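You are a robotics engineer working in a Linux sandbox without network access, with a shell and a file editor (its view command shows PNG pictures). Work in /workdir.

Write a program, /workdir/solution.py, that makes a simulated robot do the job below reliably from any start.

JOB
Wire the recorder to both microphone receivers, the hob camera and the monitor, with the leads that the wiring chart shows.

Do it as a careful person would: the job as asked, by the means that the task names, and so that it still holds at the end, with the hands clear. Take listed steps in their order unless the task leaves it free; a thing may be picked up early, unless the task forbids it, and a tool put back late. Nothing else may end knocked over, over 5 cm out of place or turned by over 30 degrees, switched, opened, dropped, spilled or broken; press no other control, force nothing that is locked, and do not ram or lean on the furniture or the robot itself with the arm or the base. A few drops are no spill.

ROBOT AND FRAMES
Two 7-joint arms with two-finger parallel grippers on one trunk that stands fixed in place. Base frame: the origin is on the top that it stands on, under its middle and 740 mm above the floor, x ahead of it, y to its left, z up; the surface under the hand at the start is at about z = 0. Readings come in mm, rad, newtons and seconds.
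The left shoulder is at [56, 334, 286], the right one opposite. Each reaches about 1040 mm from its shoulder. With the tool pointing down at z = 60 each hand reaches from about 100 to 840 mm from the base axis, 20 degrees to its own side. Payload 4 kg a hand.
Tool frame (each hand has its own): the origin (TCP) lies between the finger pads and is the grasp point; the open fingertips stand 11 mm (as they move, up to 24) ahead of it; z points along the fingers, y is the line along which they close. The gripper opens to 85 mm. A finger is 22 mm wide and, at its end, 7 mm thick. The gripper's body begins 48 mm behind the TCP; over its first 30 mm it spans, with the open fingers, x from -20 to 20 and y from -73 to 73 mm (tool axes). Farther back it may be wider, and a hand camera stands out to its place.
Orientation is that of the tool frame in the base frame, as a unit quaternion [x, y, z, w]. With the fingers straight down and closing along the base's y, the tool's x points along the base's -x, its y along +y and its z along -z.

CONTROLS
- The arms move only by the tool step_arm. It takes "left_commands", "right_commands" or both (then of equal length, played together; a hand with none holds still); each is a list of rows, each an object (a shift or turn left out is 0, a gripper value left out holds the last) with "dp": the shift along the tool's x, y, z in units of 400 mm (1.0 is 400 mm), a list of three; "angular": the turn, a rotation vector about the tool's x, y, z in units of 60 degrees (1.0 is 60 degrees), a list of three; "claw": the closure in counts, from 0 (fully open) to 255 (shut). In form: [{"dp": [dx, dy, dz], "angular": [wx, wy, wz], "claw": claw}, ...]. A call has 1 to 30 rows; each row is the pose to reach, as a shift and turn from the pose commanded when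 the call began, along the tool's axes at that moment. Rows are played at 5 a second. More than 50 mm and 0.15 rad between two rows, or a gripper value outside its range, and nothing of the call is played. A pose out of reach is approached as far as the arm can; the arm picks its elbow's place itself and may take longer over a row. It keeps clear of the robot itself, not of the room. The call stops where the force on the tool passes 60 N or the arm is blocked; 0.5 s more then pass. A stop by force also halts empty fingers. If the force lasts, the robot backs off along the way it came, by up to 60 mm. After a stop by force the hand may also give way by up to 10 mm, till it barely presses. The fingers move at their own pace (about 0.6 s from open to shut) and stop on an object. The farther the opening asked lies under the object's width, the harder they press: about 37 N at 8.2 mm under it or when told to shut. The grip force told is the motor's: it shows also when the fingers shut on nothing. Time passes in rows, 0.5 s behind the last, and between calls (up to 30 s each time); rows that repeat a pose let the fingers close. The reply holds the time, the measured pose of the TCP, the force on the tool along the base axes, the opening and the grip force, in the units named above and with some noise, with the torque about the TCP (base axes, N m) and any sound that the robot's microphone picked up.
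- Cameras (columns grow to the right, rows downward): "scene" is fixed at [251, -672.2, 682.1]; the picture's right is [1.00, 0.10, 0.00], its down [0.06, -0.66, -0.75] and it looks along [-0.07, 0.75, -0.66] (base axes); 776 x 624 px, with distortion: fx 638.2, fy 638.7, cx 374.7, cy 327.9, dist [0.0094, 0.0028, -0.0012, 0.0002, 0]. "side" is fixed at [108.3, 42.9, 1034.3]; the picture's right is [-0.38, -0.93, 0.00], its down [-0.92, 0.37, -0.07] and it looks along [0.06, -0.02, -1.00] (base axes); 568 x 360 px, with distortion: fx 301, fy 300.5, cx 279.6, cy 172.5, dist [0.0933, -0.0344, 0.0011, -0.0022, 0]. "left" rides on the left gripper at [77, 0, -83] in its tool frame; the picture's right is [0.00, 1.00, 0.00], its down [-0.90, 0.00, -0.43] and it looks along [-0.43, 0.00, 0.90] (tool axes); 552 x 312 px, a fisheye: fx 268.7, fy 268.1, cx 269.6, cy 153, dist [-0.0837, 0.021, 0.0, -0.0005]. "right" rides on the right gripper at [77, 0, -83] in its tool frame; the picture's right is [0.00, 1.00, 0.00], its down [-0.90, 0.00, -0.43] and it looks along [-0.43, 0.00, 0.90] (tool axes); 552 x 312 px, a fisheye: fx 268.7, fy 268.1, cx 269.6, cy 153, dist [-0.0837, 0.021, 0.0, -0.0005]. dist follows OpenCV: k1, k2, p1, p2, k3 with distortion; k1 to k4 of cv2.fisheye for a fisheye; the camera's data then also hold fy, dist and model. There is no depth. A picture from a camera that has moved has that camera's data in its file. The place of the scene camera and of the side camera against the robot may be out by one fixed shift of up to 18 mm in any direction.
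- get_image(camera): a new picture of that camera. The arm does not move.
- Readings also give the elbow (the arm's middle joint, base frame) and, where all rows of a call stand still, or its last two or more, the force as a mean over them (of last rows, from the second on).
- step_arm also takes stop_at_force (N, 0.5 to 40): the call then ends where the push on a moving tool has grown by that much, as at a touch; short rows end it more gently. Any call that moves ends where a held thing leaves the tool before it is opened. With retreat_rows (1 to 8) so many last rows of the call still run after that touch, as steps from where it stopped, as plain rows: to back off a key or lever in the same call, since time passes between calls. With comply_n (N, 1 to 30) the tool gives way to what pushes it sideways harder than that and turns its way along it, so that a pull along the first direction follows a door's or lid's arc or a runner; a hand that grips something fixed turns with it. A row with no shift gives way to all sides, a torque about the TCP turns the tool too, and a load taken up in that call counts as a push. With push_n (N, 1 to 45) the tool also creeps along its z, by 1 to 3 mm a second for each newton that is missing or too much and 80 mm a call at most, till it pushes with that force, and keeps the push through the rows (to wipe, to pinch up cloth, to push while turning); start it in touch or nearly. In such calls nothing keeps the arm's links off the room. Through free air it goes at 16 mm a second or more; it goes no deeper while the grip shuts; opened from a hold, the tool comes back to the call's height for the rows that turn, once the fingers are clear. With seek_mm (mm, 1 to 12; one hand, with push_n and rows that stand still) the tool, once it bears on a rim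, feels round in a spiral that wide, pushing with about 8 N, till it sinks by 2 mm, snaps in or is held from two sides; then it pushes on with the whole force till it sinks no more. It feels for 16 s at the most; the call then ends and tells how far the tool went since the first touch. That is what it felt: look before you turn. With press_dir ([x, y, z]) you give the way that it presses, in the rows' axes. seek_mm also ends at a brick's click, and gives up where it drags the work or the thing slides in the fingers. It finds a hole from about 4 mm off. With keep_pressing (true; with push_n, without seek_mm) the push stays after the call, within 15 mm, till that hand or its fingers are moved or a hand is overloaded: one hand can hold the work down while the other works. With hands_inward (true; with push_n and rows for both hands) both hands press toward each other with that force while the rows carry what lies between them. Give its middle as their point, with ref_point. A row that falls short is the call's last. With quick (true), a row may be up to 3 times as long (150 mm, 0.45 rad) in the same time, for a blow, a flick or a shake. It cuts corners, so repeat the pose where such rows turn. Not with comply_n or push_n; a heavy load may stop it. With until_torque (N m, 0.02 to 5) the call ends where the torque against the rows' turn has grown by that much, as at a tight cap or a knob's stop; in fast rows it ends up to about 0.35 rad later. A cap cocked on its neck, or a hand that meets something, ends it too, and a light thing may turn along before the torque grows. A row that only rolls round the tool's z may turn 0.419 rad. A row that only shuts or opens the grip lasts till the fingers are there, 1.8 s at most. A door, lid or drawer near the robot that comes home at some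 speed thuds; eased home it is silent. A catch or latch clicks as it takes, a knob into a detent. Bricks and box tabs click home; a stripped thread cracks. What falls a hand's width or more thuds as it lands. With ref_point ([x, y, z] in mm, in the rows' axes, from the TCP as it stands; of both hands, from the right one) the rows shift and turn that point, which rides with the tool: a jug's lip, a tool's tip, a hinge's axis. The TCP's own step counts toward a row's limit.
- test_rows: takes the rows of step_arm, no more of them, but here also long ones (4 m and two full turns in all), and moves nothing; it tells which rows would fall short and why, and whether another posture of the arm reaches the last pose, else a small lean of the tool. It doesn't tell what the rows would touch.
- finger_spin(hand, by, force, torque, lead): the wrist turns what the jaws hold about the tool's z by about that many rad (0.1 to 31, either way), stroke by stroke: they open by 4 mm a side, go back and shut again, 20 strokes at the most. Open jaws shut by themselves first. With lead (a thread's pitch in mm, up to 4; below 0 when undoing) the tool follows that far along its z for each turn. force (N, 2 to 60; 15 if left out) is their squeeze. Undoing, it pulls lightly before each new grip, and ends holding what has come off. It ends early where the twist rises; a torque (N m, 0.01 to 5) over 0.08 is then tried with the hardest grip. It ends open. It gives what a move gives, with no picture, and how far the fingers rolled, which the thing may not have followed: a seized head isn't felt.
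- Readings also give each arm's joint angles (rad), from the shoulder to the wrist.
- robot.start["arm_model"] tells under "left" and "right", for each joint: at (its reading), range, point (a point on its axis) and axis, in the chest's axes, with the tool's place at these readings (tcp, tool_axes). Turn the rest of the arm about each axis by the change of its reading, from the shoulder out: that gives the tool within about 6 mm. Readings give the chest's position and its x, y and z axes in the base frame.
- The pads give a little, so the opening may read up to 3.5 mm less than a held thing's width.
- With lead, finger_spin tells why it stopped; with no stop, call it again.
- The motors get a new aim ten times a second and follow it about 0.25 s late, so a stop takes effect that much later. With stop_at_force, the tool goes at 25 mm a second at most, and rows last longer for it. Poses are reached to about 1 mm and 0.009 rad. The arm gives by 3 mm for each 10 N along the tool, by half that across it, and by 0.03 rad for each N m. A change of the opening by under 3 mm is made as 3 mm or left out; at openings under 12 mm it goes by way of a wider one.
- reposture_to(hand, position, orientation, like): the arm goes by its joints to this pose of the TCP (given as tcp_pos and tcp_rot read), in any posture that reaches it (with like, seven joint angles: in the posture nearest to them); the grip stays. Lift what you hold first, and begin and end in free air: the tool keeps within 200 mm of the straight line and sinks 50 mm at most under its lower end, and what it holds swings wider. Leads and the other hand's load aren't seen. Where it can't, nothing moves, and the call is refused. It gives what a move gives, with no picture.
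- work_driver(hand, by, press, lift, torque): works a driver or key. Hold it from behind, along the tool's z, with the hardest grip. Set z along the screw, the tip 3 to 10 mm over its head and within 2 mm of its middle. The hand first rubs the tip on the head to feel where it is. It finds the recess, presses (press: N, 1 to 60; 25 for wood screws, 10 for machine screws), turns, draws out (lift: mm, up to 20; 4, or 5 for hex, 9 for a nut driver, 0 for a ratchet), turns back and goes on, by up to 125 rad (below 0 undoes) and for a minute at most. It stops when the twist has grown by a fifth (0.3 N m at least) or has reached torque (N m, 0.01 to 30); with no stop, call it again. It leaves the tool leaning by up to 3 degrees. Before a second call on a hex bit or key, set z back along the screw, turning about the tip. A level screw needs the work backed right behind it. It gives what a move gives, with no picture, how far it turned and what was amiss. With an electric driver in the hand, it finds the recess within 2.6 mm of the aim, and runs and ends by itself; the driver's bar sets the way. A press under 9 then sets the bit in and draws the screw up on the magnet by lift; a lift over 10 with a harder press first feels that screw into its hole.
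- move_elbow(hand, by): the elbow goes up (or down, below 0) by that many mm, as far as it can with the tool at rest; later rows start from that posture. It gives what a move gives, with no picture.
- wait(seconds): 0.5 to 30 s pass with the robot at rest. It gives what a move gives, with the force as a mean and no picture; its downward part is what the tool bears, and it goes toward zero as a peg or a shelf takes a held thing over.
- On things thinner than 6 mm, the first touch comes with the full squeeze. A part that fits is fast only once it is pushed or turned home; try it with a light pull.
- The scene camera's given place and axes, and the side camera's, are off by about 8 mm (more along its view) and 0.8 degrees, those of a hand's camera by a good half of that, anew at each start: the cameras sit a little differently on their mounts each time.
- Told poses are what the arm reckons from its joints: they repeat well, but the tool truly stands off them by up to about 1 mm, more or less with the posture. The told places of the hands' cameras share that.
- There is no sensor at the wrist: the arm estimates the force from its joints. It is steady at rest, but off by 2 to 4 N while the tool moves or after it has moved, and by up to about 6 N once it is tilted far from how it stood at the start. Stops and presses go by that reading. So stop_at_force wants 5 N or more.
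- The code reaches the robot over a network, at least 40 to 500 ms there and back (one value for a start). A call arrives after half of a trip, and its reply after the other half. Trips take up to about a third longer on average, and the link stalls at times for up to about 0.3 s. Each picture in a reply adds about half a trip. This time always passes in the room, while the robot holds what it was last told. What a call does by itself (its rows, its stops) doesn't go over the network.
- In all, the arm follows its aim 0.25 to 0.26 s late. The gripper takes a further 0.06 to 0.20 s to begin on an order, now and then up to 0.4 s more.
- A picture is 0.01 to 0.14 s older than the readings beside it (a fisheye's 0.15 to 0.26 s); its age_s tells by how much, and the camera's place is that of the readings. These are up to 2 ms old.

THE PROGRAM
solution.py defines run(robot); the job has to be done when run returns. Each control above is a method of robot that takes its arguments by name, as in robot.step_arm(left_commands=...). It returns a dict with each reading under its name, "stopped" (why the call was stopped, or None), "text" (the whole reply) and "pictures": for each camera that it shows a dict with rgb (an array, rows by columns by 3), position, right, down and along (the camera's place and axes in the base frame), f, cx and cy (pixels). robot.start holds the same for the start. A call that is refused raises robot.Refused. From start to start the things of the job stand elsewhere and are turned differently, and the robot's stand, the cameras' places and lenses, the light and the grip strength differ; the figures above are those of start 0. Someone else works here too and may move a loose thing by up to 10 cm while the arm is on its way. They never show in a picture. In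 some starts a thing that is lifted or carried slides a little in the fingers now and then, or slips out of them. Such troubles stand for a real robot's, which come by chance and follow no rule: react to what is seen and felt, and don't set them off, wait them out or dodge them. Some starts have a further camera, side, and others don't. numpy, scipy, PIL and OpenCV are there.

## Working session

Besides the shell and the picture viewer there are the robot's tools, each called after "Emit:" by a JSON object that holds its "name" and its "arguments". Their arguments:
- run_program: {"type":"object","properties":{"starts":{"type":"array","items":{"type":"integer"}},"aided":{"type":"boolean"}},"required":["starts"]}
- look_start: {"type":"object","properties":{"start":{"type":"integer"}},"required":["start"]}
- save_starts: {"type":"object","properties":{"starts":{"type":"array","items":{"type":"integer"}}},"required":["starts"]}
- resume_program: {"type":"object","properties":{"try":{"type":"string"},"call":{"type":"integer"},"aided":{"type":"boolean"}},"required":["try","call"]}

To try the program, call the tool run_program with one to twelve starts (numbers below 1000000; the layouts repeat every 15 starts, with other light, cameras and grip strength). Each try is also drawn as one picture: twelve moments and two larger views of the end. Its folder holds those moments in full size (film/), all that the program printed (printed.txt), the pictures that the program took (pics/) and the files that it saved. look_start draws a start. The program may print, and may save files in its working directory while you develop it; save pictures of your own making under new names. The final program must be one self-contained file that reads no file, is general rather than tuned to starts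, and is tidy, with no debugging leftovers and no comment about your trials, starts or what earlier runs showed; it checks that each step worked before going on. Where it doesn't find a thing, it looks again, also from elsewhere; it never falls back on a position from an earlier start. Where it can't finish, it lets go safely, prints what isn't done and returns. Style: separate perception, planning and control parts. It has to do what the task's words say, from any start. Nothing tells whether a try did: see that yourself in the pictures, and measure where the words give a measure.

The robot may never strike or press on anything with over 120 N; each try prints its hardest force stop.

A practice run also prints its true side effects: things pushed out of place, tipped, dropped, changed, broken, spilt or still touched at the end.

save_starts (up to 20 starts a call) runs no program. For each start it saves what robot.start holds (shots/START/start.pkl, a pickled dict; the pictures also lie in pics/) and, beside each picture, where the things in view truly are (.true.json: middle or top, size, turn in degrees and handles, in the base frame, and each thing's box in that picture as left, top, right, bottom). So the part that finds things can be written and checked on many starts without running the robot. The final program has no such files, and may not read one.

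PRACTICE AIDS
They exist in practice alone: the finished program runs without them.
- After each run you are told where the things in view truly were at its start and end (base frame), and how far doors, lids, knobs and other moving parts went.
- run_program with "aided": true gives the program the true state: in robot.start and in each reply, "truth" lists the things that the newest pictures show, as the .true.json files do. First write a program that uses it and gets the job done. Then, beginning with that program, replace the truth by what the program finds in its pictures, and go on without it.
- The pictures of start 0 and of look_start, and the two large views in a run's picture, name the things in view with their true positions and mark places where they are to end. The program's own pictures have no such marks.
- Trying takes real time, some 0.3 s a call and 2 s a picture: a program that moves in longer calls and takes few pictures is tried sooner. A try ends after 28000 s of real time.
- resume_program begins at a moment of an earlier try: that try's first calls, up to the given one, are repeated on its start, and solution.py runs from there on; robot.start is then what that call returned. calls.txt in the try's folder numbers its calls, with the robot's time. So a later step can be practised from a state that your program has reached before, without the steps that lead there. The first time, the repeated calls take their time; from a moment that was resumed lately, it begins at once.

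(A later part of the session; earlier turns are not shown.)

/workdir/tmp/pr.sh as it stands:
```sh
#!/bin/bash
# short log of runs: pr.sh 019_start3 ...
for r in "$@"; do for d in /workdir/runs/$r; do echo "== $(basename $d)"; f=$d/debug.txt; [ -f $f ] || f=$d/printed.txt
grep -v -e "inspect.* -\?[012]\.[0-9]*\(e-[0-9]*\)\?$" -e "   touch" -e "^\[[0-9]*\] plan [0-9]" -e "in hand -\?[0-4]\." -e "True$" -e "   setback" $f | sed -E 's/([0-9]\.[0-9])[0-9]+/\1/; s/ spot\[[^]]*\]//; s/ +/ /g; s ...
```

Emit:
{"name": "run_program", "arguments": {"starts": [44,36,45,46,47,48,49,50,53,54,55,56]}}

```text
start 44: the program ran to its end; ended at 1106 s after 532 calls; force stops 0; side effects: none; picture: runs/024_start44/film.png
truly, at the start (base frame, mm): blue lead middle [285.0, 117.0, 4.0]; blue jack plug middle [290.0, -43.0, 8.0], turned 160.0 degrees; blue jack plug middle [245.0, -26.0, 8.0], turned 160.0 degrees; red lead middle [255.0, 255.0, 3.0]; red jack plug middle [275.0, 99.0, 8.0], turned 179.0 degrees; red jack plug middle [227.0, 100.0, 8.0], turned 179.0 degrees; yellow lead middle [243.0, -272.0, 3.0]; yellow video plug middle [291.0, -132.0, 6.0], turned -9.0 degrees; yellow video plug middle [244.0, -124.0, 6.0], turned -9.0 degrees; green lead middle [73.0, -162.0, 3.0]; green video plug middle [150.0, -36.0, 6.0], turned -22.0 degrees; green video plug middle [105.0, -18.0, 6.0], turned -22.0 degrees; wiring chart middle [618.0, 26.0, 178.0], turned -88.0 degrees
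truly, at the end (base frame, mm): blue lead middle [229.0, 200.0, 27.0]; blue jack plug middle [313.0, 345.0, 42.0], turned -90.0 degrees; blue jack plug middle [313.0, 39.0, 42.0], turned -90.0 degrees; red lead middle [162.0, 157.0, 20.0]; red jack plug middle [313.0, 225.0, 42.0], turned -90.0 degrees; red jack plug middle [313.0, 87.0, 42.0], turned -90.0 degrees; yellow lead middle [189.0, -367.0, 27.0]; yellow video plug middle [294.0, -276.0, 19.0], turned -16.0 degrees; yellow video plug middle [303.0, -310.0, 42.0], turned -90.0 degrees; green lead middle [161.0, -124.0, 20.0]; green video plug middle [302.0, -185.0, 42.0], turned -90.0 degrees; green video plug middle [302.0, -57.0, 42.0], turned -90.0 degrees; press handle middle [380.0, 710.0, 12.0], turned -90.0 degrees; press spindle middle [380.0, 870.0, 56.0], turned -90.0 degrees
[223] The yellow lead: the right hand did not arrive (stopped in row 8 (right hand): the held thing left the tool; the commanded pose is now the measured one).
[532] Not done: no plug is home in CAM.

start 36: the program ran to its end; ended at 3912 s after 2123 calls; force stops 1, the hardest at 60 N; side effects: none; picture: runs/024_start36/film.png
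truly, at the start (base frame, mm): blue lead middle [287.0, 547.0, 3.0]; blue jack plug middle [283.0, 387.0, 8.0], turned 162.0 degrees; blue jack plug middle [237.0, 402.0, 8.0], turned 162.0 degrees; red lead middle [102.0, 593.0, 3.0]; red jack plug middle [115.0, 436.0, 8.0], turned 176.0 degrees; red jack plug middle [67.0, 440.0, 8.0], turned 176.0 degrees; yellow lead middle [312.0, 138.0, 34.0]; yellow video plug middle [289.0, 271.0, 6.0], turned 21.0 degrees; yellow video plug middle [244.0, 254.0, 6.0], turned 21.0 degrees; green lead middle [172.0, 43.0, 3.0]; green video plug middle [168.0, 191.0, 6.0], turned 11.0 degrees; green video plug middle [121.0, 181.0, 6.0], turned 11.0 degrees; wiring chart middle [594.0, 253.0, 178.0], turned -101.0 degrees
truly, at the end (base frame, mm): blue lead middle [183.0, 488.0, 23.0]; blue jack plug middle [313.0, 645.0, 42.0], turned -90.0 degrees; blue jack plug middle [313.0, 339.0, 42.0], turned -90.0 degrees; red lead middle [166.0, 580.0, 11.0]; red jack plug middle [115.0, 434.0, 8.0], turned 160.0 degrees; red jack plug middle [313.0, 525.0, 42.0], turned -90.0 degrees; yellow lead middle [246.0, 61.0, 10.0]; yellow video plug middle [166.0, 185.0, 11.0], turned -144.0 degrees; yellow video plug middle [302.0, -10.0, 42.0], turned -89.0 degrees; green lead middle [161.0, 177.0, 15.0]; green video plug middle [302.0, 115.0, 40.0], turned -90.0 degrees; green video plug middle [302.0, 243.0, 42.0], turned -90.0 degrees
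[231] No look with the left hand: the left arm did not arrive (stopped (left hand): the force on the tool passed its limit at 60 N (the readings are from after the stop); the commanded pose is now the measured one).
[462] The yellow lead: the fingers hold 12.5 mm instead of 21.0 mm.
[512] The yellow lead: the fingers hold 15.2 mm instead of 12.0 mm.
[533] The yellow lead: the fingers hold 23.2 mm instead of 21.0 mm.
[555] The yellow lead: the fingers hold 0.0 mm instead of 12.0 mm.
[580] The yellow lead: the fingers hold 14.4 mm instead of 12.0 mm.
[655] The yellow lead: the fingers hold 22.8 mm instead of 21.0 mm.
[680] The green lead: the fingers met something 5 mm too early.
[924] The yellow lead: the fingers hold 12.2 mm instead of 21.0 mm.
[964] The yellow lead: the fingers hold 12.2 mm instead of 21.0 mm.
[1025] The yellow lead: the fingers hold 12.2 mm instead of 21.0 mm.
[1061] The yellow lead: the fingers hold 6.5 mm instead of 4.6 mm.
[1157] The yellow lead: the fingers hold 12.2 mm instead of 21.0 mm.
[1204] The yellow lead: the fingers hold 12.2 mm instead of 21.0 mm.
[1378] The yellow lead: the fingers hold 12.2 mm instead of 21.0 mm.
[1496] The yellow lead: the fingers hold 12.2 mm instead of 21.0 mm.
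[1534] The yellow lead: the fingers hold 12.2 mm instead of 21.0 mm.
[1571] The yellow lead: the fingers hold 6.5 mm instead of 4.6 mm.
[1618] The yellow lead: the fingers hold 12.2 mm instead of 21.0 mm.
[2123] Not done: no plug is home in MIC 1, CAM.

start 45: the program ran to its end; ended at 776 s after 373 calls; force stops 0; side effects: none; picture: runs/024_start45/film.png
truly, at the start (base frame, mm): blue lead middle [192.0, 317.0, 4.0]; blue jack plug middle [234.0, 172.0, 8.0], turned -178.0 degrees; blue jack plug middle [192.0, 154.0, 8.0], turned -175.0 degrees; red lead middle [153.0, 249.0, 3.0]; red jack plug middle [109.0, 97.0, 8.0], turned 155.0 degrees; red jack plug middle [66.0, 118.0, 8.0], turned 156.0 degrees; yellow lead middle [224.0, -139.0, 5.0]; yellow video plug middle [254.0, 4.0, 6.0], turned 0.0 degrees; yellow video plug middle [206.0, 9.0, 6.0], turned -7.0 degrees; green lead middle [191.0, -208.0, 3.0]; green video plug middle [120.0, -81.0, 6.0], turned 38.0 degrees; green video plug middle [87.0, -103.0, 6.0], turned 35.0 degrees; wiring chart middle [614.0, -50.0, 178.0], turned -94.0 degrees
truly, at the end (base frame, mm): blue lead middle [184.0, 202.0, 20.0]; blue jack plug middle [313.0, 345.0, 42.0], turned -90.0 degrees; blue jack plug middle [313.0, 39.0, 42.0], turned -91.0 degrees; red lead middle [161.0, 159.0, 21.0]; red jack plug middle [313.0, 225.0, 42.0], turned -90.0 degrees; red jack plug middle [313.0, 87.0, 42.0], turned -90.0 degrees; yellow lead middle [185.0, -173.0, 21.0]; yellow video plug middle [303.0, -310.0, 42.0], turned -90.0 degrees; yellow video plug middle [302.0, -9.0, 42.0], turned -90.0 degrees; green lead middle [161.0, -128.0, 22.0]; green video plug middle [303.0, -185.0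, 42.0], turned -90.0 degrees; green video plug middle [303.0, -57.0, 42.0], turned -90.0 degrees
[373] All four leads are plugged in at both ends.

start 46: the program ran to its end; ended at 829 s after 430 calls; force stops 0; side effects: none; picture: runs/024_start46/film.png
truly, at the start (base frame, mm): blue lead middle [258.0, 286.0, 3.0]; blue jack plug middle [299.0, 133.0, 8.0], turned -174.0 degrees; blue jack plug middle [251.0, 128.0, 8.0], turned -174.0 degrees; red lead middle [166.0, 311.0, 3.0]; red jack plug middle [142.0, 155.0, 8.0], turned 163.0 degrees; red jack plug middle [96.0, 169.0, 8.0], turned 163.0 degrees; yellow lead middle [242.0, -130.0, 3.0]; yellow video plug middle [223.0, 16.0, 6.0], turned 17.0 degrees; yellow video plug middle [177.0, 2.0, 6.0], turned 17.0 degrees; green lead middle [204.0, -311.0, 3.0]; green video plug middle [152.0, -173.0, 6.0], turned 30.0 degrees; green video plug middle [111.0, -197.0, 6.0], turned 30.0 degrees; wiring chart middle [632.0, -51.0, 178.0], turned -89.0 degrees
truly, at the end (base frame, mm): blue lead middle [182.0, 194.0, 23.0]; blue jack plug middle [313.0, 345.0, 42.0], turned -90.0 degrees; blue jack plug middle [313.0, 39.0, 42.0], turned -90.0 degrees; red lead middle [163.0, 167.0, 17.0]; red jack plug middle [313.0, 225.0, 42.0], turned -90.0 degrees; red jack plug middle [313.0, 87.0, 42.0], turned -90.0 degrees; yellow lead middle [250.0, -190.0, 22.0]; yellow video plug middle [303.0, -310.0, 42.0], turned -90.0 degrees; yellow video plug middle [302.0, -9.0, 42.0], turned -90.0 degrees; green lead middle [161.0, -126.0, 20.0]; green video plug middle [302.0, -185.0, 42.0], turned -90.0 degrees; green video plug middle [302.0, -57.0, 42.0], turned -90.0 degrees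; press handle middle [380.0, 710.0, 12.0], turned -90.0 degrees; press spindle middle [380.0, 870.0, 56.0], turned -90.0 degrees
[430] All four leads are plugged in at both ends.

start 47: the program ran to its end; ended at 704 s after 353 calls; force stops 0; side effects: none; picture: runs/024_start47/film.png
truly, at the start (base frame, mm): blue lead middle [246.0, 285.0, 3.0]; blue jack plug middle [282.0, 131.0, 8.0], turned -176.0 degrees; blue jack plug middle [234.0, 128.0, 8.0], turned -176.0 degrees; red lead middle [103.0, 135.0, 3.0]; red jack plug middle [142.0, -17.0, 8.0], turned -174.0 degrees; red jack plug middle [95.0, -22.0, 8.0], turned -174.0 degrees; yellow lead middle [265.0, -191.0, 3.0]; yellow video plug middle [242.0, -44.0, 6.0], turned 25.0 degrees; yellow video plug middle [199.0, -64.0, 6.0], turned 25.0 degrees; green lead middle [175.0, -243.0, 3.0]; green video plug middle [124.0, -105.0, 6.0], turned 30.0 degrees; green video plug middle [82.0, -129.0, 6.0], turned 30.0 degrees; wiring chart middle [607.0, 3.0, 178.0], turned -85.0 degrees
truly, at the end (base frame, mm): blue lead middle [182.0, 194.0, 20.0]; blue jack plug middle [313.0, 345.0, 42.0], turned -90.0 degrees; blue jack plug middle [313.0, 39.0, 42.0], turned -90.0 degrees; red lead middle [161.0, 157.0, 20.0]; red jack plug middle [313.0, 225.0, 42.0], turned -90.0 degrees; red jack plug middle [313.0, 87.0, 42.0], turned -90.0 degrees; yellow lead middle [249.0, -188.0, 24.0]; yellow video plug middle [303.0, -310.0, 42.0], turned -90.0 degrees; yellow video plug middle [302.0, -9.0, 42.0], turned -90.0 degrees; green lead middle [161.0, -124.0, 21.0]; green video plug middle [302.0, -185.0, 43.0], turned -90.0 degrees; green video plug middle [303.0, -57.0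, 42.0], turned -90.0 degrees; press handle middle [380.0, 710.0, 12.0], turned -90.0 degrees; press spindle middle [380.0, 870.0, 56.0], turned -90.0 degrees
[353] All four leads are plugged in at both ends.

start 48: the program ran to its end; ended at 856 s after 430 calls; force stops 0; side effects: none; picture: runs/024_start48/film.png
truly, at the start (base frame, mm): blue lead middle [284.0, 242.0, 3.0]; blue jack plug middle [302.0, 86.0, 8.0], turned 178.0 degrees; blue jack plug middle [254.0, 88.0, 8.0], turned 178.0 degrees; red lead middle [192.0, 276.0, 3.0]; red jack plug middle [146.0, 125.0, 8.0], turned 154.0 degrees; red jack plug middle [103.0, 146.0, 8.0], turned 154.0 degrees; yellow lead middle [273.0, -279.0, 3.0]; yellow video plug middle [255.0, -131.0, 6.0], turned 21.0 degrees; yellow video plug middle [210.0, -148.0, 6.0], turned 21.0 degrees; green lead middle [66.0, -135.0, 3.0]; green video plug middle [155.0, -17.0, 6.0], turned -28.0 degrees; green video plug middle [113.0, 5.0, 6.0], turned -28.0 degrees; wiring chart middle [615.0, 15.0, 178.0], turned -108.0 degrees
truly, at the end (base frame, mm): blue lead middle [182.0, 191.0, 21.0]; blue jack plug middle [313.0, 345.0, 42.0], turned -90.0 degrees; blue jack plug middle [313.0, 39.0, 42.0], turned -90.0 degrees; red lead middle [163.0, 169.0, 17.0]; red jack plug middle [313.0, 225.0, 42.0], turned -90.0 degrees; red jack plug middle [313.0, 87.0, 42.0], turned -90.0 degrees; yellow lead middle [180.0, -158.0, 19.0]; yellow video plug middle [302.0, -309.0, 42.0], turned -92.0 degrees; yellow video plug middle [302.0, -9.0, 42.0], turned -89.0 degrees; green lead middle [161.0, -121.0, 21.0]; green video plug middle [302.0, -185.0, 42.0], turned -90.0 degrees; green video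 plug middle [302.0, -57.0, 43.0], turned -90.0 degrees; press handle middle [380.0, 710.0, 12.0], turned -90.0 degrees
[168] The blue lead: the plug did not go home.
[430] All four leads are plugged in at both ends.

start 49: the program ran to its end; ended at 1902 s after 979 calls; force stops 0; side effects: none; picture: runs/024_start49/film.png
truly, at the start (base frame, mm): blue lead middle [280.0, 272.0, 3.0]; blue jack plug middle [250.0, 114.0, 8.0], turned 145.0 degrees; blue jack plug middle [211.0, 142.0, 8.0], turned 145.0 degrees; red lead middle [76.0, 141.0, 3.0]; red jack plug middle [131.0, -7.0, 8.0], turned -168.0 degrees; red jack plug middle [85.0, -16.0, 8.0], turned -168.0 degrees; yellow lead middle [296.0, -121.0, 34.0]; yellow video plug middle [264.0, 17.0, 6.0], turned 35.0 degrees; yellow video plug middle [224.0, -10.0, 6.0], turned 35.0 degrees; green lead middle [192.0, -297.0, 3.0]; green video plug middle [172.0, -151.0, 6.0], turned 17.0 degrees; green video plug middle [126.0, -166.0, 6.0], turned 17.0 degrees; wiring chart middle [619.0, 113.0, 178.0], turned -91.0 degrees
truly, at the end (base frame, mm): blue lead middle [182.0, 188.0, 18.0]; blue jack plug middle [313.0, 345.0, 42.0], turned -90.0 degrees; blue jack plug middle [313.0, 39.0, 42.0], turned -91.0 degrees; red lead middle [162.0, 158.0, 19.0]; red jack plug middle [313.0, 225.0, 42.0], turned -90.0 degrees; red jack plug middle [313.0, 87.0, 42.0], turned -90.0 degrees; yellow lead middle [185.0, -161.0, 33.0]; yellow video plug middle [302.0, -9.0, 42.0], turned -90.0 degrees; yellow video plug middle [302.0, -310.0, 42.0], turned -91.0 degrees; green lead middle [56.0, -162.0, 8.0]; green video plug middle [302.0, -185.0, 42.0], turned -90.0 degrees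; green video plug middle [-84.0, -164.0, -82.0], turned 95.0 degrees; press handle middle [380.0, 710.0, 12.0], turned -90.0 degrees; press spindle middle [380.0, 870.0, 56.0], turned -90.0 degrees
[579] The green lead: the plug did not go home.
[979] Not done: no plug is home in MON.

start 50: the program ran to its end; ended at 871 s after 434 calls; force stops 0; side effects: none; picture: runs/024_start50/film.png
truly, at the start (base frame, mm): blue lead middle [294.0, 595.0, 3.0]; blue jack plug middle [293.0, 435.0, 8.0], turned 154.0 degrees; blue jack plug middle [250.0, 456.0, 8.0], turned 154.0 degrees; red lead middle [61.0, 622.0, 3.0]; red jack plug middle [134.0, 482.0, 8.0], turned -161.0 degrees; red jack plug middle [89.0, 467.0, 8.0], turned -161.0 degrees; yellow lead middle [220.0, 170.0, 3.0]; yellow video plug middle [230.0, 317.0, 6.0], turned 6.0 degrees; yellow video plug middle [182.0, 312.0, 6.0], turned 6.0 degrees; green lead middle [117.0, 90.0, 3.0]; green video plug middle [120.0, 237.0, 6.0], turned 9.0 degrees; green video plug middle [72.0, 230.0, 6.0], turned 9.0 degrees; wiring chart middle [605.0, 251.0, 178.0], turned -72.0 degrees
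truly, at the end (base frame, mm): blue lead middle [185.0, 482.0, 21.0]; blue jack plug middle [313.0, 645.0, 42.0], turned -90.0 degrees; blue jack plug middle [313.0, 339.0, 42.0], turned -90.0 degrees; red lead middle [162.0, 465.0, 19.0]; red jack plug middle [311.0, 525.0, 42.0], turned -90.0 degrees; red jack plug middle [313.0, 387.0, 42.0], turned -90.0 degrees; yellow lead middle [182.0, 134.0, 22.0]; yellow video plug middle [302.0, -10.0, 42.0], turned -91.0 degrees; yellow video plug middle [302.0, 291.0, 42.0], turned -90.0 degrees; green lead middle [161.0, 174.0, 22.0]; green video plug middle [302.0, 115.0, 42.0], turned -90.0 degrees; green video plug middle [302.0, 243.0, 43.0], turned -90.0 degrees
[434] All four leads are plugged in at both ends.

start 53: the program ran to its end; ended at 927 s after 481 calls; force stops 0; side effects: none; picture: runs/024_start53/film.png
truly, at the start (base frame, mm): blue lead middle [154.0, 580.0, 7.0]; blue jack plug middle [237.0, 446.0, 7.0], turned 33.0 degrees; blue jack plug middle [194.0, 435.0, 8.0], turned 12.0 degrees; red lead middle [120.0, 591.0, 4.0]; red jack plug middle [143.0, 438.0, 7.0], turned -178.0 degrees; red jack plug middle [94.0, 433.0, 7.0], turned -178.0 degrees; yellow lead middle [276.0, 44.0, 3.0]; yellow video plug middle [256.0, 193.0, 6.0], turned 27.0 degrees; yellow video plug middle [213.0, 171.0, 6.0], turned 27.0 degrees; green lead middle [112.0, 178.0, 3.0]; green video plug middle [211.0, 287.0, 6.0], turned -33.0 degrees; green video plug middle [171.0, 313.0, 6.0], turned -33.0 degrees; wiring chart middle [604.0, 220.0, 178.0], turned -96.0 degrees
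truly, at the end (base frame, mm): blue lead middle [198.0, 493.0, 31.0]; blue jack plug middle [313.0, 645.0, 42.0], turned 90.0 degrees; blue jack plug middle [313.0, 339.0, 42.0], turned 90.0 degrees; red lead middle [161.0, 458.0, 22.0]; red jack plug middle [313.0, 525.0, 42.0], turned -90.0 degrees; red jack plug middle [313.0, 387.0, 42.0], turned -90.0 degrees; yellow lead middle [181.0, 146.0, 21.0]; yellow video plug middle [302.0, -9.0, 42.0], turned -91.0 degrees; yellow video plug middle [302.0, 291.0, 42.0], turned -90.0 degrees; green lead middle [161.0, 176.0, 20.0]; green video plug middle [302.0, 115.0, 42.0], turned -90.0 degrees; green video plug middle [302.0, 243.0, 42.0], turned -90.0 degrees
[481] All four leads are plugged in at both ends.

start 54: the program ran to its end; ended at 1487 s after 843 calls; force stops 0; side effects: none; picture: runs/024_start54/film.png
truly, at the start (base frame, mm): blue lead middle [292.0, 335.0, 3.0]; blue jack plug middle [271.0, 176.0, 8.0], turned 149.0 degrees; blue jack plug middle [229.0, 201.0, 8.0], turned 149.0 degrees; red lead middle [23.0, 187.0, 3.0]; red jack plug middle [138.0, 79.0, 8.0], turned -142.0 degrees; red jack plug middle [100.0, 49.0, 8.0], turned -142.0 degrees; yellow lead middle [274.0, -301.0, 3.0]; yellow video plug middle [307.0, -157.0, 6.0], turned -4.0 degrees; yellow video plug middle [259.0, -154.0, 6.0], turned -4.0 degrees; green lead middle [224.0, -174.0, 3.0]; green video plug middle [225.0, -23.0, 6.0], turned 25.0 degrees; green video plug middle [181.0, -44.0, 6.0], turned 25.0 degrees; wiring chart middle [622.0, 41.0, 178.0], turned -87.0 degrees
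truly, at the end (base frame, mm): blue lead middle [186.0, 184.0, 19.0]; blue jack plug middle [313.0, 345.0, 42.0], turned -90.0 degrees; blue jack plug middle [313.0, 39.0, 42.0], turned -90.0 degrees; red lead middle [162.0, 156.0, 19.0]; red jack plug middle [313.0, 225.0, 42.0], turned -90.0 degrees; red jack plug middle [313.0, 87.0, 42.0], turned -90.0 degrees; yellow lead middle [55.0, -252.0, 5.0]; yellow video plug middle [-72.0, -185.0, 6.0], turned 58.0 degrees; yellow video plug middle [-74.0, -186.0, 18.0], turned 65.0 degrees; green lead middle [164.0, -101.0, 21.0]; green video plug middle [302.0, -185.0, 42.0], turned -90.0 degrees; green video plug middle [302.0, -57.0, 42.0], turned -90.0 degrees; press handle middle [380.0, 710.0, 12.0], turned -90.0 degrees
[843] Not done: no plug is home in CAMERA, CAM.

start 55: the program ran to its end; ended at 845 s after 438 calls; force stops 0; side effects: none; picture: runs/024_start55/film.png
truly, at the start (base frame, mm): blue lead middle [327.0, 207.0, 36.0]; blue jack plug middle [275.0, 72.0, 8.0], turned 152.0 degrees; blue jack plug middle [232.0, 96.0, 7.0], turned 152.0 degrees; red lead middle [212.0, 319.0, 3.0]; red jack plug middle [158.0, 172.0, 8.0], turned 151.0 degrees; red jack plug middle [116.0, 195.0, 8.0], turned 151.0 degrees; yellow lead middle [214.0, -206.0, 3.0]; yellow video plug middle [281.0, -84.0, 6.0], turned -12.0 degrees; yellow video plug middle [241.0, -54.0, 6.0], turned -14.0 degrees; green lead middle [161.0, -238.0, 5.0]; green video plug middle [129.0, -93.0, 6.0], turned 20.0 degrees; green video plug middle [90.0, -111.0, 6.0], turned 16.0 degrees; wiring chart middle [604.0, 38.0, 178.0], turned -85.0 degrees
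truly, at the end (base frame, mm): blue lead middle [269.0, 231.0, 21.0]; blue jack plug middle [313.0, 39.0, 42.0], turned -91.0 degrees; blue jack plug middle [313.0, 345.0, 42.0], turned -90.0 degrees; red lead middle [162.0, 160.0, 20.0]; red jack plug middle [313.0, 225.0, 42.0], turned -90.0 degrees; red jack plug middle [313.0, 87.0, 42.0], turned -90.0 degrees; yellow lead middle [180.0, -164.0, 21.0]; yellow video plug middle [302.0, -310.0, 42.0], turned -90.0 degrees; yellow video plug middle [302.0, -9.0, 42.0], turned -90.0 degrees; green lead middle [162.0, -129.0, 18.0]; green video plug middle [302.0, -184.0, 42.0], turned -92.0 degrees; green video plug middle [302.0, -57.0, 42.0], turned -90.0 degrees; press handle middle [380.0, 710.0, 12.0], turned -90.0 degrees
[438] All four leads are plugged in at both ends.

start 56: the program ran to its end; ended at 2357 s after 1133 calls; force stops 0; side effects: none; picture: runs/024_start56/film.png
truly, at the start (base frame, mm): blue lead middle [210.0, 534.0, 3.0]; blue jack plug middle [297.0, 404.0, 8.0], turned -158.0 degrees; blue jack plug middle [254.0, 381.0, 8.0], turned -154.0 degrees; red lead middle [176.0, 641.0, 4.0]; red jack plug middle [154.0, 483.0, 8.0], turned 166.0 degrees; red jack plug middle [108.0, 500.0, 8.0], turned 167.0 degrees; yellow lead middle [187.0, 156.0, 3.0]; yellow video plug middle [197.0, 292.0, 6.0], turned -12.0 degrees; yellow video plug middle [150.0, 302.0, 6.0], turned -12.0 degrees; green lead middle [95.0, -4.0, 3.0]; green video plug middle [154.0, 131.0, 6.0], turned -14.0 degrees; green video plug middle [108.0, 143.0, 6.0], turned -14.0 degrees; wiring chart middle [602.0, 415.0, 178.0], turned -93.0 degrees
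truly, at the end (base frame, mm): blue lead middle [182.0, 493.0, 19.0]; blue jack plug middle [313.0, 645.0, 42.0], turned -90.0 degrees; blue jack plug middle [313.0, 339.0, 42.0], turned -90.0 degrees; red lead middle [161.0, 458.0, 21.0]; red jack plug middle [313.0, 525.0, 42.0], turned -90.0 degrees; red jack plug middle [313.0, 387.0, 42.0], turned -90.0 degrees; yellow lead middle [182.0, 132.0, 25.0]; yellow video plug middle [302.0, -10.0, 42.0], turned -90.0 degrees; yellow video plug middle [302.0, 291.0, 42.0], turned -90.0 degrees; green lead middle [157.0, 22.0, 12.0]; green video plug middle [302.0, 115.0, 42.0], turned -90.0 degrees
[1133] Not done: no plug is home in MON.
```

```bash
cd /workdir && tmp/pr.sh 024_start44 024_start49 024_start54 024_start56 | grep -v -e "height" | head -330
```

```text
== 024_start44
[69] -> 10.3 l blue body plug[249 -16] h-110 hand70 tilt-5 open28 -> MIC 2 h180
[75] width 14.8
[103] -> 15.2 r blue cable plug[293 -34] h-105 hand-88 tilt0 open29 -> [101 154] h-88
[109] width 3.6
[126] -> 5.1 r blue body plug[238 9] h-60 hand-60 tilt0 open23 -> HOST h-0
[132] width 14.8
[156] -> 2.0 r red body plug[100 104] h-121 hand-121 tilt5 open23 -> CHEF h-0
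[162] width 14.8
[184] -> 1.3 r red body plug[ 80 136] h-105 hand-105 tilt0 open28 -> MIC 1 h-0
[190] width 14.8
[211] -> 8.1 r yellow ENDS plug[ 292 -132] h80 hand-18 tilt6 open55 -> [205 -43] h-18
[217] width 43.5
[223] The yellow lead: the right hand did not arrive (stopped in row 8 (right hand): the held thing left the tool; the commanded pose is now the measured one).
[233] -> 8.9 r yellow ENDS plug[279 -99] h87 hand5 tilt0 open55 -> [234 -34] h5
[239] width 43.5
[265] -> 3.1 l yellow body plug[229 -74] h70 hand85 tilt5 open41 -> CAMERA h-0
[271] width 21.3
[301] plan NONE
[321] plan NONE
[336] -> 2.4 r green body plug[149 -35] h68 hand68 tilt5 open34 -> MONITOR h-0
[342] width 20.7
[363] -> 7.4 r green body plug[105 -18] h68 hand38 tilt-30 open52 -> [160 -76] h68
[369] width 21.3
[385] -> 1.6 r green body plug[170 -53] h48 hand48 tilt5 open34 -> MON h-0
[391] width 21.3
[422] plan NONE
[429] plan NONE
[453] plan NONE
[472] plan NONE
[501] plan NONE
[515] plan NONE
[532] Not done: no plug is home in CAM.
== 024_start49
[68] -> 7.0 l yellow body plug[265 16] h124 hand-41 tilt10 open41 -> [199 -65] h-96
[74] width 21.2
[95] -> 1.2 r blue body plug[256 121] h-124 hand-124 tilt0 open28 -> HOST h0
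[101] width 14.8
[125] -> 1.7 r blue body plug[218 274] h-60 hand-60 tilt0 open28 -> MIC 2 h0
[131] width 14.8
[153] -> 6.0 r red cable plug[130 2] h-78 hand-75 tilt0 open20 -> [114 148] h-75
[159] width 3.6
[177] -> 0.9 r red body plug[138 69] h-76 hand-76 tilt5 open28 -> CHEF h0
[183] width 14.8
[205] -> 7.2 r red cable plug[82 6] h-75 hand-79 tilt0 open20 -> [152 131] h-79
[211] width 3.6
[229] -> 0.5 r red body plug[171 44] h-74 hand-74 tilt10 open28 -> MIC 1 h0
[235] width 14.8
[263] -> 1.2 l yellow body plug[224 -11] h122 hand122 tilt5 open34 -> CAMERA h0
[269] width 21.2
[291] -> 2.0 l yellow body plug[ 179 -135] h97 hand82 tilt5 open41 -> CAM h0
[297] width 21.2
[326] -> 7.2 l green ENDS plug[ 149 -174] h83 hand1 tilt-6 open55 -> [ 216 -170] h1
[332] width 35.5
[386] -> 0.6 l green body plug[ 198 -170] h87 hand87 tilt5 open34 -> MONITOR h0
[392] width 21.2
[444] -> 7.9 l green cable plug[ 126 -171] h90 hand-93 tilt10 open20 -> [ -45 -220] h-93
[450] width 3.2
[508] plan NONE
[553] -> 2.4 l green body plug[ -53 -157] h-63 hand-63 tilt0 open34 -> MON h0
[559] width 21.2
[564] seek [-8.4 8.4 7.9] 4.3 False
[568] seek [-7.9 10.2 3.1] 3.3 False
[572] seek [-7.8 10.1 3.6] 1.9 False
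[579] The green lead: the plug did not go home.
[633] plan NONE
[697] plan NONE
[741] plan NONE
[810] plan NONE
[854] plan NONE
[920] plan NONE
[964] plan NONE
[979] Not done: no plug is home in MON.
== 024_start54
[70] -> 2.8 r blue body plug[276 184] h-121 hand-136 tilt0 open35 -> HOST h-0
[76] width 14.8
[111] -> 1.0 r blue body plug[241 274] h-101 hand-101 tilt5 open28 -> MIC 2 h-0
[117] width 14.8
[138] -> 0.9 r red body plug[132 84] h-52 hand-52 tilt5 open28 -> CHEF h-0
[144] width 14.8
[166] -> 5.9 r red cable plug[108 23] h-70 hand-73 tilt0 open20 -> [ 90 147] h-73
[172] width 3.4
[189] -> 0.5 r red body plug[173 44] h-60 hand-60 tilt10 open28 -> MIC 1 h-0
[195] width 14.8
[235] -> 8.7 l yellow ENDS plug[ 309 -157] h86 hand-12 tilt12 open55 -> [ 142 -129] h-12
[241] width 35.3
[258] -> 8.4 l yellow ENDS plug[ 260 -153] h87 hand5 tilt0 open55 -> [133 -68] h5
[264] width 44.1
[324] -> 7.7 l yellow cable plug[121 -74] h101 hand99 tilt-10 open29 -> [ 37 -162] h99
[330] width 3.4
[385] -> 6.8 l yellow cable plug[ 26 -126] h119 hand-73 tilt0 open20 -> [ -45 -210] h-73
[391] width 6.1
[438] plan NONE
[482] plan NONE
[504] -> 0.6 l green body plug[224 -21] h117 hand117 tilt10 open34 -> MONITOR h-0
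[510] width 21.3
[532] -> 0.5 l green body plug[185 -90] h103 hand103 tilt10 open34 -> MON h-0
[538] width 21.3
[602] plan NONE
[641] plan NONE
[694] plan NONE
[736] plan NONE
[787] plan NONE
[829] plan NONE
[843] Not done: no plug is home in CAMERA, CAM.
== 024_start56
[84] -> 3.9 l blue body plug[295 413] h-68 hand-68 tilt15 open28 -> HOST h0
[90] width 14.9
[120] -> 5.6 r blue body plug[238 424] h-56 hand-56 tilt-20 open28 -> [220 363] h-56
[126] width 14.9
[157] -> 5.1 r blue body plug[219 365] h-60 hand-60 tilt-10 open28 -> [239 365] h-40
[163] width 14.9
[189] -> 5.2 r blue body plug[240 366] h-53 hand-53 tilt-10 open28 -> [219 366] h-73
[195] width 14.9
[219] -> 5.4 r blue body plug[218 365] h-73 hand-73 tilt-10 open28 -> [239 365] h-33
[225] width 14.9
[250] -> 5.2 r blue body plug[240 366] h-52 hand-52 tilt-10 open28 -> [219 366] h-72
[256] width 14.9
[280] -> 5.3 r blue body plug[219 366] h-72 hand-72 tilt-10 open28 -> [239 366] h-32
[286] width 14.9
[313] -> 5.2 r blue body plug[239 366] h-51 hand-51 tilt-10 open28 -> [219 366] h-71
[319] width 14.9
[342] -> 5.3 r blue body plug[219 365] h-72 hand-72 tilt-10 open28 -> [239 366] h-32
[348] width 14.9
[374] -> 4.9 r blue body plug[240 364] h-51 hand-51 tilt-10 open28 -> [259 345] h-31
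[380] width 14.9
[405] -> 0.7 r blue body plug[260 343] h-50 hand-50 tilt0 open28 -> MIC 2 h0
[411] width 14.9
[440] -> 8.0 l red cable plug[117 444] h-84 hand-84 tilt10 open20 -> [ 13 734] h-84
[446] width 3.6
[466] -> 6.8 l red cable plug[ 53 592] h-76 hand-79 tilt0 open20 -> [ 54 734] h-79
[472] width 3.6
[494] -> 1.6 l red body plug[ 77 653] h-78 hand-78 tilt5 open28 -> CHEF h0
[500] width 14.9
[531] -> 4.3 l red body plug[ 9 516] h-111 hand-96 tilt10 open35 -> MIC 1 h0
[537] width 14.9
[572] -> 1.4 r yellow body plug[198 296] h78 hand78 tilt20 open34 -> CAMERA h0
[578] width 21.1
[609] -> 10.4 l yellow cable plug[185 129] h56 hand74 tilt0 open20 -> [ 143 -124] h74
[615] width 3.6
[636] -> 1.4 r yellow body plug[176 7] h48 hand48 tilt5 open34 -> CAM h0
[642] width 21.1
[698] -> 1.0 r green body plug[155 134] h75 hand75 tilt10 open34 -> MONITOR h0
[704] width 20.8
[763] plan NONE
[802] plan NONE
[856] plan NONE
[904] plan NONE
[964] plan NONE
[1005] plan NONE
[1065] plan NONE
[1112] plan NONE
[1133] Not done: no plug is home in MON.
```

View /workdir/runs/024_start44/film.png

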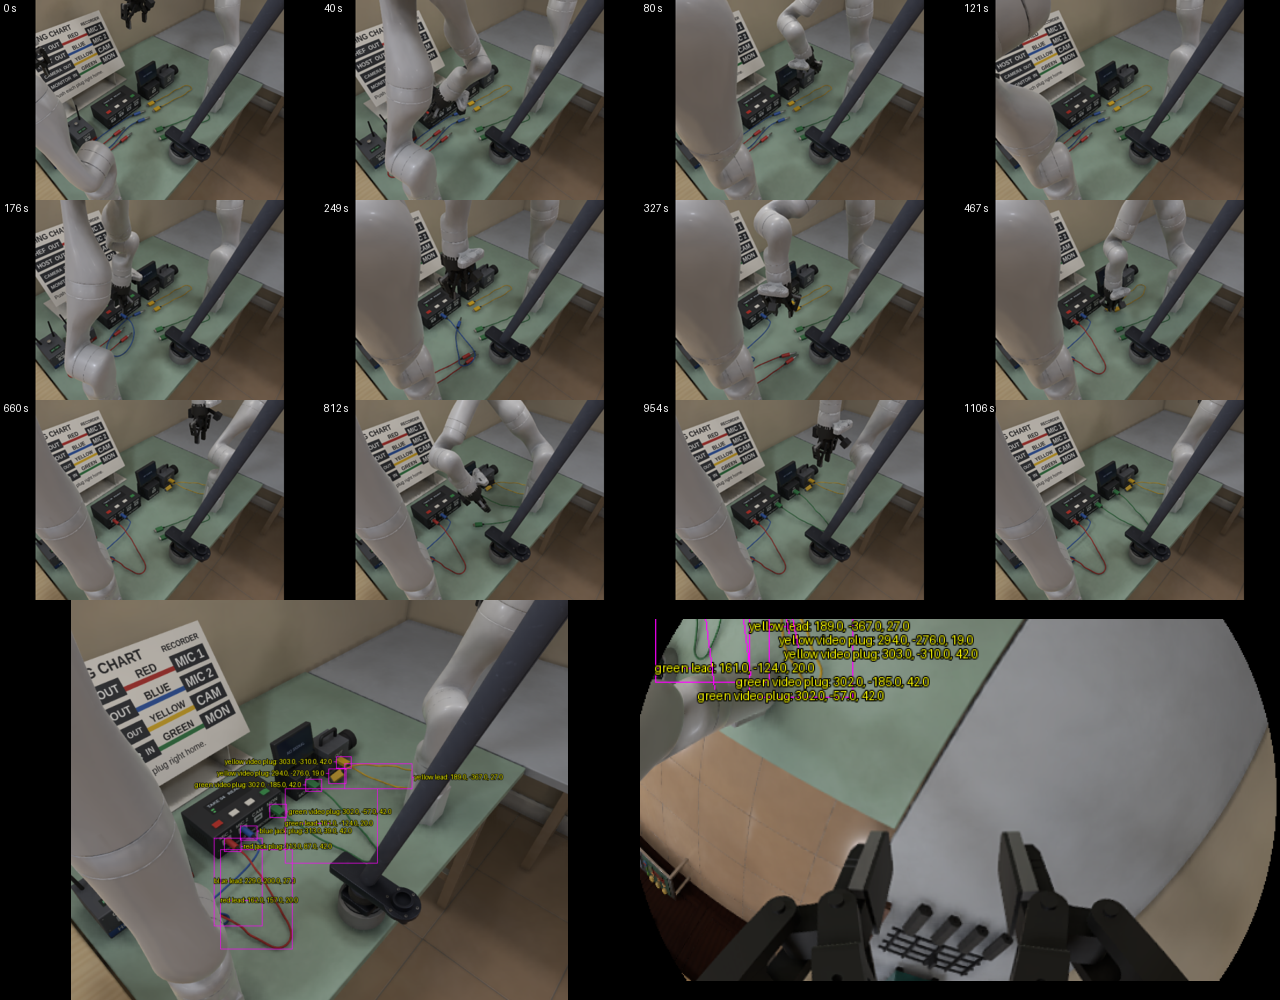

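```bash
cd /workdir/tmp && cat ov.py sg.py sm.py t20.py dev.py; cat recorder.py describe.py
```

```text
# ov.py run [from to]: overview pictures of a run
from dev import *
P=pictures(load(sys.argv[1])); a,b=(int(sys.argv[2]),int(sys.argv[3])) if len(sys.argv)>2 else (0,9999)
ns=[n for n,p in P.items() if a<=n<=b and p.eye[2]>350 and abs(p.tool[2,2])>.95][:12]; print(ns)
ims=[]
for n in ns:
    im=np.ascontiguousarray(np.clip(P[n].rgb[:190,50:490]*1.4,0,255).astype(np.uint8)); cv2.putText(im,str(n),(3,185),0,0.5,(255,0,255),1); ims.append(im)
show(ims,3,1.0,1.0)
# sg.py run n n n ... : small full pictures, 3 a row
from dev import *
P=pictures(load(sys.argv[1])); ns=[min(P,key=lambda k:abs(k-int(a))) for a in sys.argv[2:]]
ims=[]
for n in ns:
    im=np.ascontiguousarray(np.clip(P[n].rgb[:250,60:480]*1.4,0,255).astype(np.uint8)); cv2.putText(im,str(n),(3,245),0,0.5,(255,0,255),1); ims.append(im)
show(ims,3,1.0,1.0)
# sm.py run:n run:n ... : centre crops
from dev import *
C={}
ims=[]
for a in sys.argv[1:]:
    r,n=a.split(':'); n=int(n)
    if r not in C: C[r]=pictures(load(r))
    P=C[r]; p=P[min(P,key=lambda k:abs(k-n))]; ims.append(p.rgb[60:312,170:370])
show(ims,4,1.7,1.5)
# t20.py run n,n,n [n,n ...] : table from groups of pictures, overlay on the last of each
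from dev import *
run=sys.argv[1]; P,N=surveyed(run); P={p.n:p for p in P}
COL={n:c for c,ns in ROWS.items() for n in ns}
def seated_at(n):
    import re as R
    d=glob.glob(f'/workdir/runs/{run}*')[0]; S={}
    for l in open(d+'/debug.txt' if os.path.exists(d+'/debug.txt') else d+'/printed.txt'):
        m=R.match(r'\[(\d+)\]\s+inspect (.*) (\S+)$',l)
        if m and int(m[1])<=n:
            if m[3]=='None': S.pop(m[2],None)
            else: S[m[2]]=Plug(COL[m[2]],N[m[2]].shape,N[m[2]].pose@shift(-BODY_HALF),socket=m[2])
    return S
def overlay(T,p,k=2.5,box=None):
    im=np.clip(cv2.resize(p.rgb,None,fx=k,fy=k,interpolation=cv2.INTER_CUBIC)*1.4,0,255).astype(np.uint8)
    px=lambda X:np.int32(np.round((p.project(X)+.5)*k-.5))
    pts=T.cable_points()
    for (u,v),z in zip(px(pts),pts[:,2]):
        cv2.circle(im,(int(u),int(v)),1,(255,255,255) if z<8 else (0,255,255) if z<20 else (255,0,255) if z<46 else (0,0,0),-1)
    for g in T.plugs:
        w,h=g.shape.width/2,g.shape.height/2*(not g.shape.round)
        cv2.polylines(im,[px(place(g.pose,[(17,w,h),(-17,w,h),(-17,-w,h),(17,-w,h),(30,0,h)]))],True,(0,0,0),1)
        cv2.polylines(im,[px(np.c_[g.cable,np.full(len(g.cable),2.5)])],False,(255,128,0),1)
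    cv2.putText(im,str(p.n),(int(90*k),int(190*k)),0,0.7,(255,0,255),2)
    return im[:int(195*k),int(85*k):int(455*k)]
if __name__=='__main__':
    ims=[]
    for grp in sys.argv[2:]:
        ns=[min(P,key=lambda k:abs(k-int(a))) for a in grp.split(',')]
        T=Table(N,SH); T.inserted=seated_at(ns[0]); t=time.time()
        for n in ns:
            f=T.add(P[n]); print(n,[(g.colour[0],g.shape.width,*g.place.round(1).tolist(),round(np.degrees(heading_of(g.pose))),float(round(g.doubt/P[n].distance(g.pose[:3,3]),2))) for g in f])
        print('  t',round(time.time()-t,1),len(T.cable_points()))
        ims.append(overlay(T,P[ns[-1]],2.2))
    show(ims,2,1,1)
import pickle,time,sys,glob,os
os.system('cat /workdir/src/[1-5]*.py > /workdir/tmp/main.py')
sys.path.insert(0,'/workdir/tmp')
from main import *
import main
np.set_printoptions(precision=2,suppress=True,linewidth=180)
def load(run):
    d=glob.glob(f'/workdir/runs/{run}*')[0]
    return pickle.load(open(d+'/log.pkl','rb'))
def tool(r,s): return frame(r[s+'_tcp_pos'],Rotation.from_quat(r[s+'_tcp_rot']).as_matrix())
def pictures(log):
    out={}; last=log[0][2]; cams={s:Camera(last['pictures'][s],tool(last,s)) for s in SIDES}
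    for i,(n,kw,r) in enumerate(log):
        if n=='get_image':
            s=kw['camera']; p=Picture(r['pictures'][s]['rgb'],cams[s],tool(last,s)); p.reading=last; p.n=i; p.side=s; out[i]=p
        elif isinstance(r,dict) and 'clock' in r: last=r
    return out
def truth(start):
    import json
    T={}
    for f in glob.glob(f'/workdir/shots/{start%15}/pics/*.true.json'):
        for t in json.load(open(f))['things']:
            if 'plug' in t['name']:
                h=rad(t['yaw']+90); back=10 if 'jack' in t['name'] else -0.5
                T[(t['name'].split()[0],t['centre'][0]-back*np.cos(h),t['centre'][1]-back*np.sin(h))]=wrap(h)
    return [(*k,v) for k,v in T.items()]
def show(ims,cols,scale=1,gain=1.0):
    from mont import mont
    mont([np.ascontiguousarray(np.clip(i,0,255).astype(np.uint8)[...,::-1] if i.ndim==3 else np.dstack([np.clip(i,0,255).astype(np.uint8)]*3)) for i in ims],cols,scale,'/workdir/tmp/v.png',gain)
def surveyed(run):
    P=list(pictures(load(run)).values())
    k=[i for i,p in enumerate(P) if i>5 and p.eye[2]>350 and abs(p.tool[2,2])>.95][0]
    S=[p for p in P[:k] if abs(p.tool[2,2])>.62]
    d=glob.glob(f'/workdir/runs/{run}*')[0]+'/survey.pkl'
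    if os.path.exists(d):
        cams,poses=pickle.load(open(d,'rb'))
        for p in P: p.camera.mount,p.camera.ground=cams[p.side]
        return P,{n:Socket(JACK if r else VIDEO,T,[]) for n,(r,T) in poses.items()}
    N=name_sockets(locate_sockets([s for p in S for s in find_plates(p)])); measure_ground(S,N)
    pickle.dump(({p.side:(p.camera.mount,p.camera.ground) for p in P},{n:(s.shape.round,s.pose) for n,s in N.items()}),open(d,'wb'))
    return P,N
def draw(p,blocks,k=3,gain=1.6):
    im=np.clip(cv2.resize(p.rgb,None,fx=k,fy=k,interpolation=cv2.INTER_CUBIC)*gain,0,255).astype(np.uint8)
    for x,y,top,hx,hy,r,h,bot in blocks:
        if hy>500: continue
        T=shift(x,y,0)@turn('z',h); hx+=r; hy+=r
        c=np.array([[-hx,-hy],[hx,-hy],[hx,hy],[-hx,hy],[-hx,-hy]])
        L=[(np.r_[a,top],np.r_[b,top]) for a,b in zip(c,c[1:])]+[(np.r_[a,max(bot,0)],np.r_[a,top]) for a in c[[0,3]]]
        for a,b in L:
            cv2.polylines(im,[np.int32((p.project(place(T,np.linspace(a,b,10)))+.5)*k-.5)],False,(255,0,255),1)
    return im
SH=dict(red=JACK,blue=JACK,yellow=VIDEO,green=VIDEO); ROWS=dict(zip(SH,CHART_ROWS))
def describe(m):
    if m is None: return 'NONE'
    g=m.path[GRASP]; e=m.path[-1]; hd=lambda T:np.degrees(np.arctan2(-T[0,1],T[1,1])+0)
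    return f"{m.cost:.1f} {m.side} {'cable' if m.width<6 else 'body'} plug{m.plug.place.round()} h{np.degrees(heading_of(m.plug.pose)):.0f} spot{m.spot.round()} hand{hd(g):.0f} tilt{np.degrees(np.arcsin(-g[2,0])):.0f} open{m.opening:.0f} -> {m.socket or e[:2,3].round()} h{hd(e):.0f} q{m.posture.round(1)}"


# ---- development only: records every call
import pickle as _pickle, time as _time, traceback as _traceback
_plain_run = run
class _Recorder:
    def __init__(s, robot):
        s._robot = robot; s.start = robot.start; s.Refused = robot.Refused; s.log = [('start', {}, robot.start)]
        s.out = open('trace.txt', 'w'); s.cpu = _time.process_time()
    def __getattr__(s, name):
        def call(**kw):
            cpu = _time.process_time() - s.cpu
            try:
                r = getattr(s._robot, name)(**kw)
            except s.Refused as e:
                s.log.append((name, kw, str(e))); print(len(s.log) - 1, name, 'REFUSED', e, file=s.out, flush=True); raise
            s.log.append((name, kw, r)); s.cpu = _time.process_time()
            h = kw.get('hand') or kw.get('camera') or ('left' if 'left_commands' in kw else 'right')
            opts = {k: v for k, v in kw.items() if k in ('stop_at_force', 'push_n', 'seek_mm')}
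            extra = {k: str(v)[:90] for k, v in r.items() if not k.startswith(('left_', 'right_', 'chest', 'left joints', 'right joints', 'taken')) and k not in ('text', 'clock', 'stopped', 'pictures', 'truth')}
            print(len(s.log) - 1, name[:6], h[0], r.get('clock', ''), f'cpu{cpu:.1f}' if cpu > 0.5 else '', opts or '', r.get(h + '_tcp_pos', ''), r.get(h + '_wrist_force', ''), r.get(h + '_width', ''), extra or '',
                  r['text'][:150] if name == 'test_rows' else '', file=s.out, flush=True)
            return r
        return call
def run(robot):
    global print
    import builtins
    rec = _Recorder(robot); debug = open('debug.txt', 'w')
    def print(*a, **k):
        if 'file' in k: return builtins.print(*a, **k)
        if not str(a[0]).startswith((' ', 'plan')): builtins.print(f'[{len(rec.log) - 1}]', *a, **k)
        builtins.print('#', *a, file=rec.out, flush=True); builtins.print(f'[{len(rec.log) - 1}]', *a, file=debug, flush=True)
    try:
        _plain_run(rec)
    except Exception:
        print(_traceback.format_exc())
    finally:
        _pickle.dump(rec.log, open('log.pkl', 'wb'))


def describe(m):
    if m is None: return 'NONE'
    g=m.path[GRASP]; e=m.path[-1]; hd=lambda T:np.degrees(np.arctan2(-T[0,1],T[1,1])+0)
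    return f"{m.cost:.1f} {m.side[0]} {m.plug.colour} {'cable' if m.width<6 else 'pin' if m.width<7 else 'edge' if m.width==12 else 'ENDS' if m.width>40 else 'body'} plug{m.plug.place.round()} h{np.degrees(heading_of(m.plug.pose)):.0f} spot{m.spot.round()} hand{hd(g):.0f} tilt{np.degrees(np.arcsin(-g[2,0])):.0f} open{m.opening:.0f} -> {m.socket or e[:2,3].round()} h{hd(e):.0f}"
```

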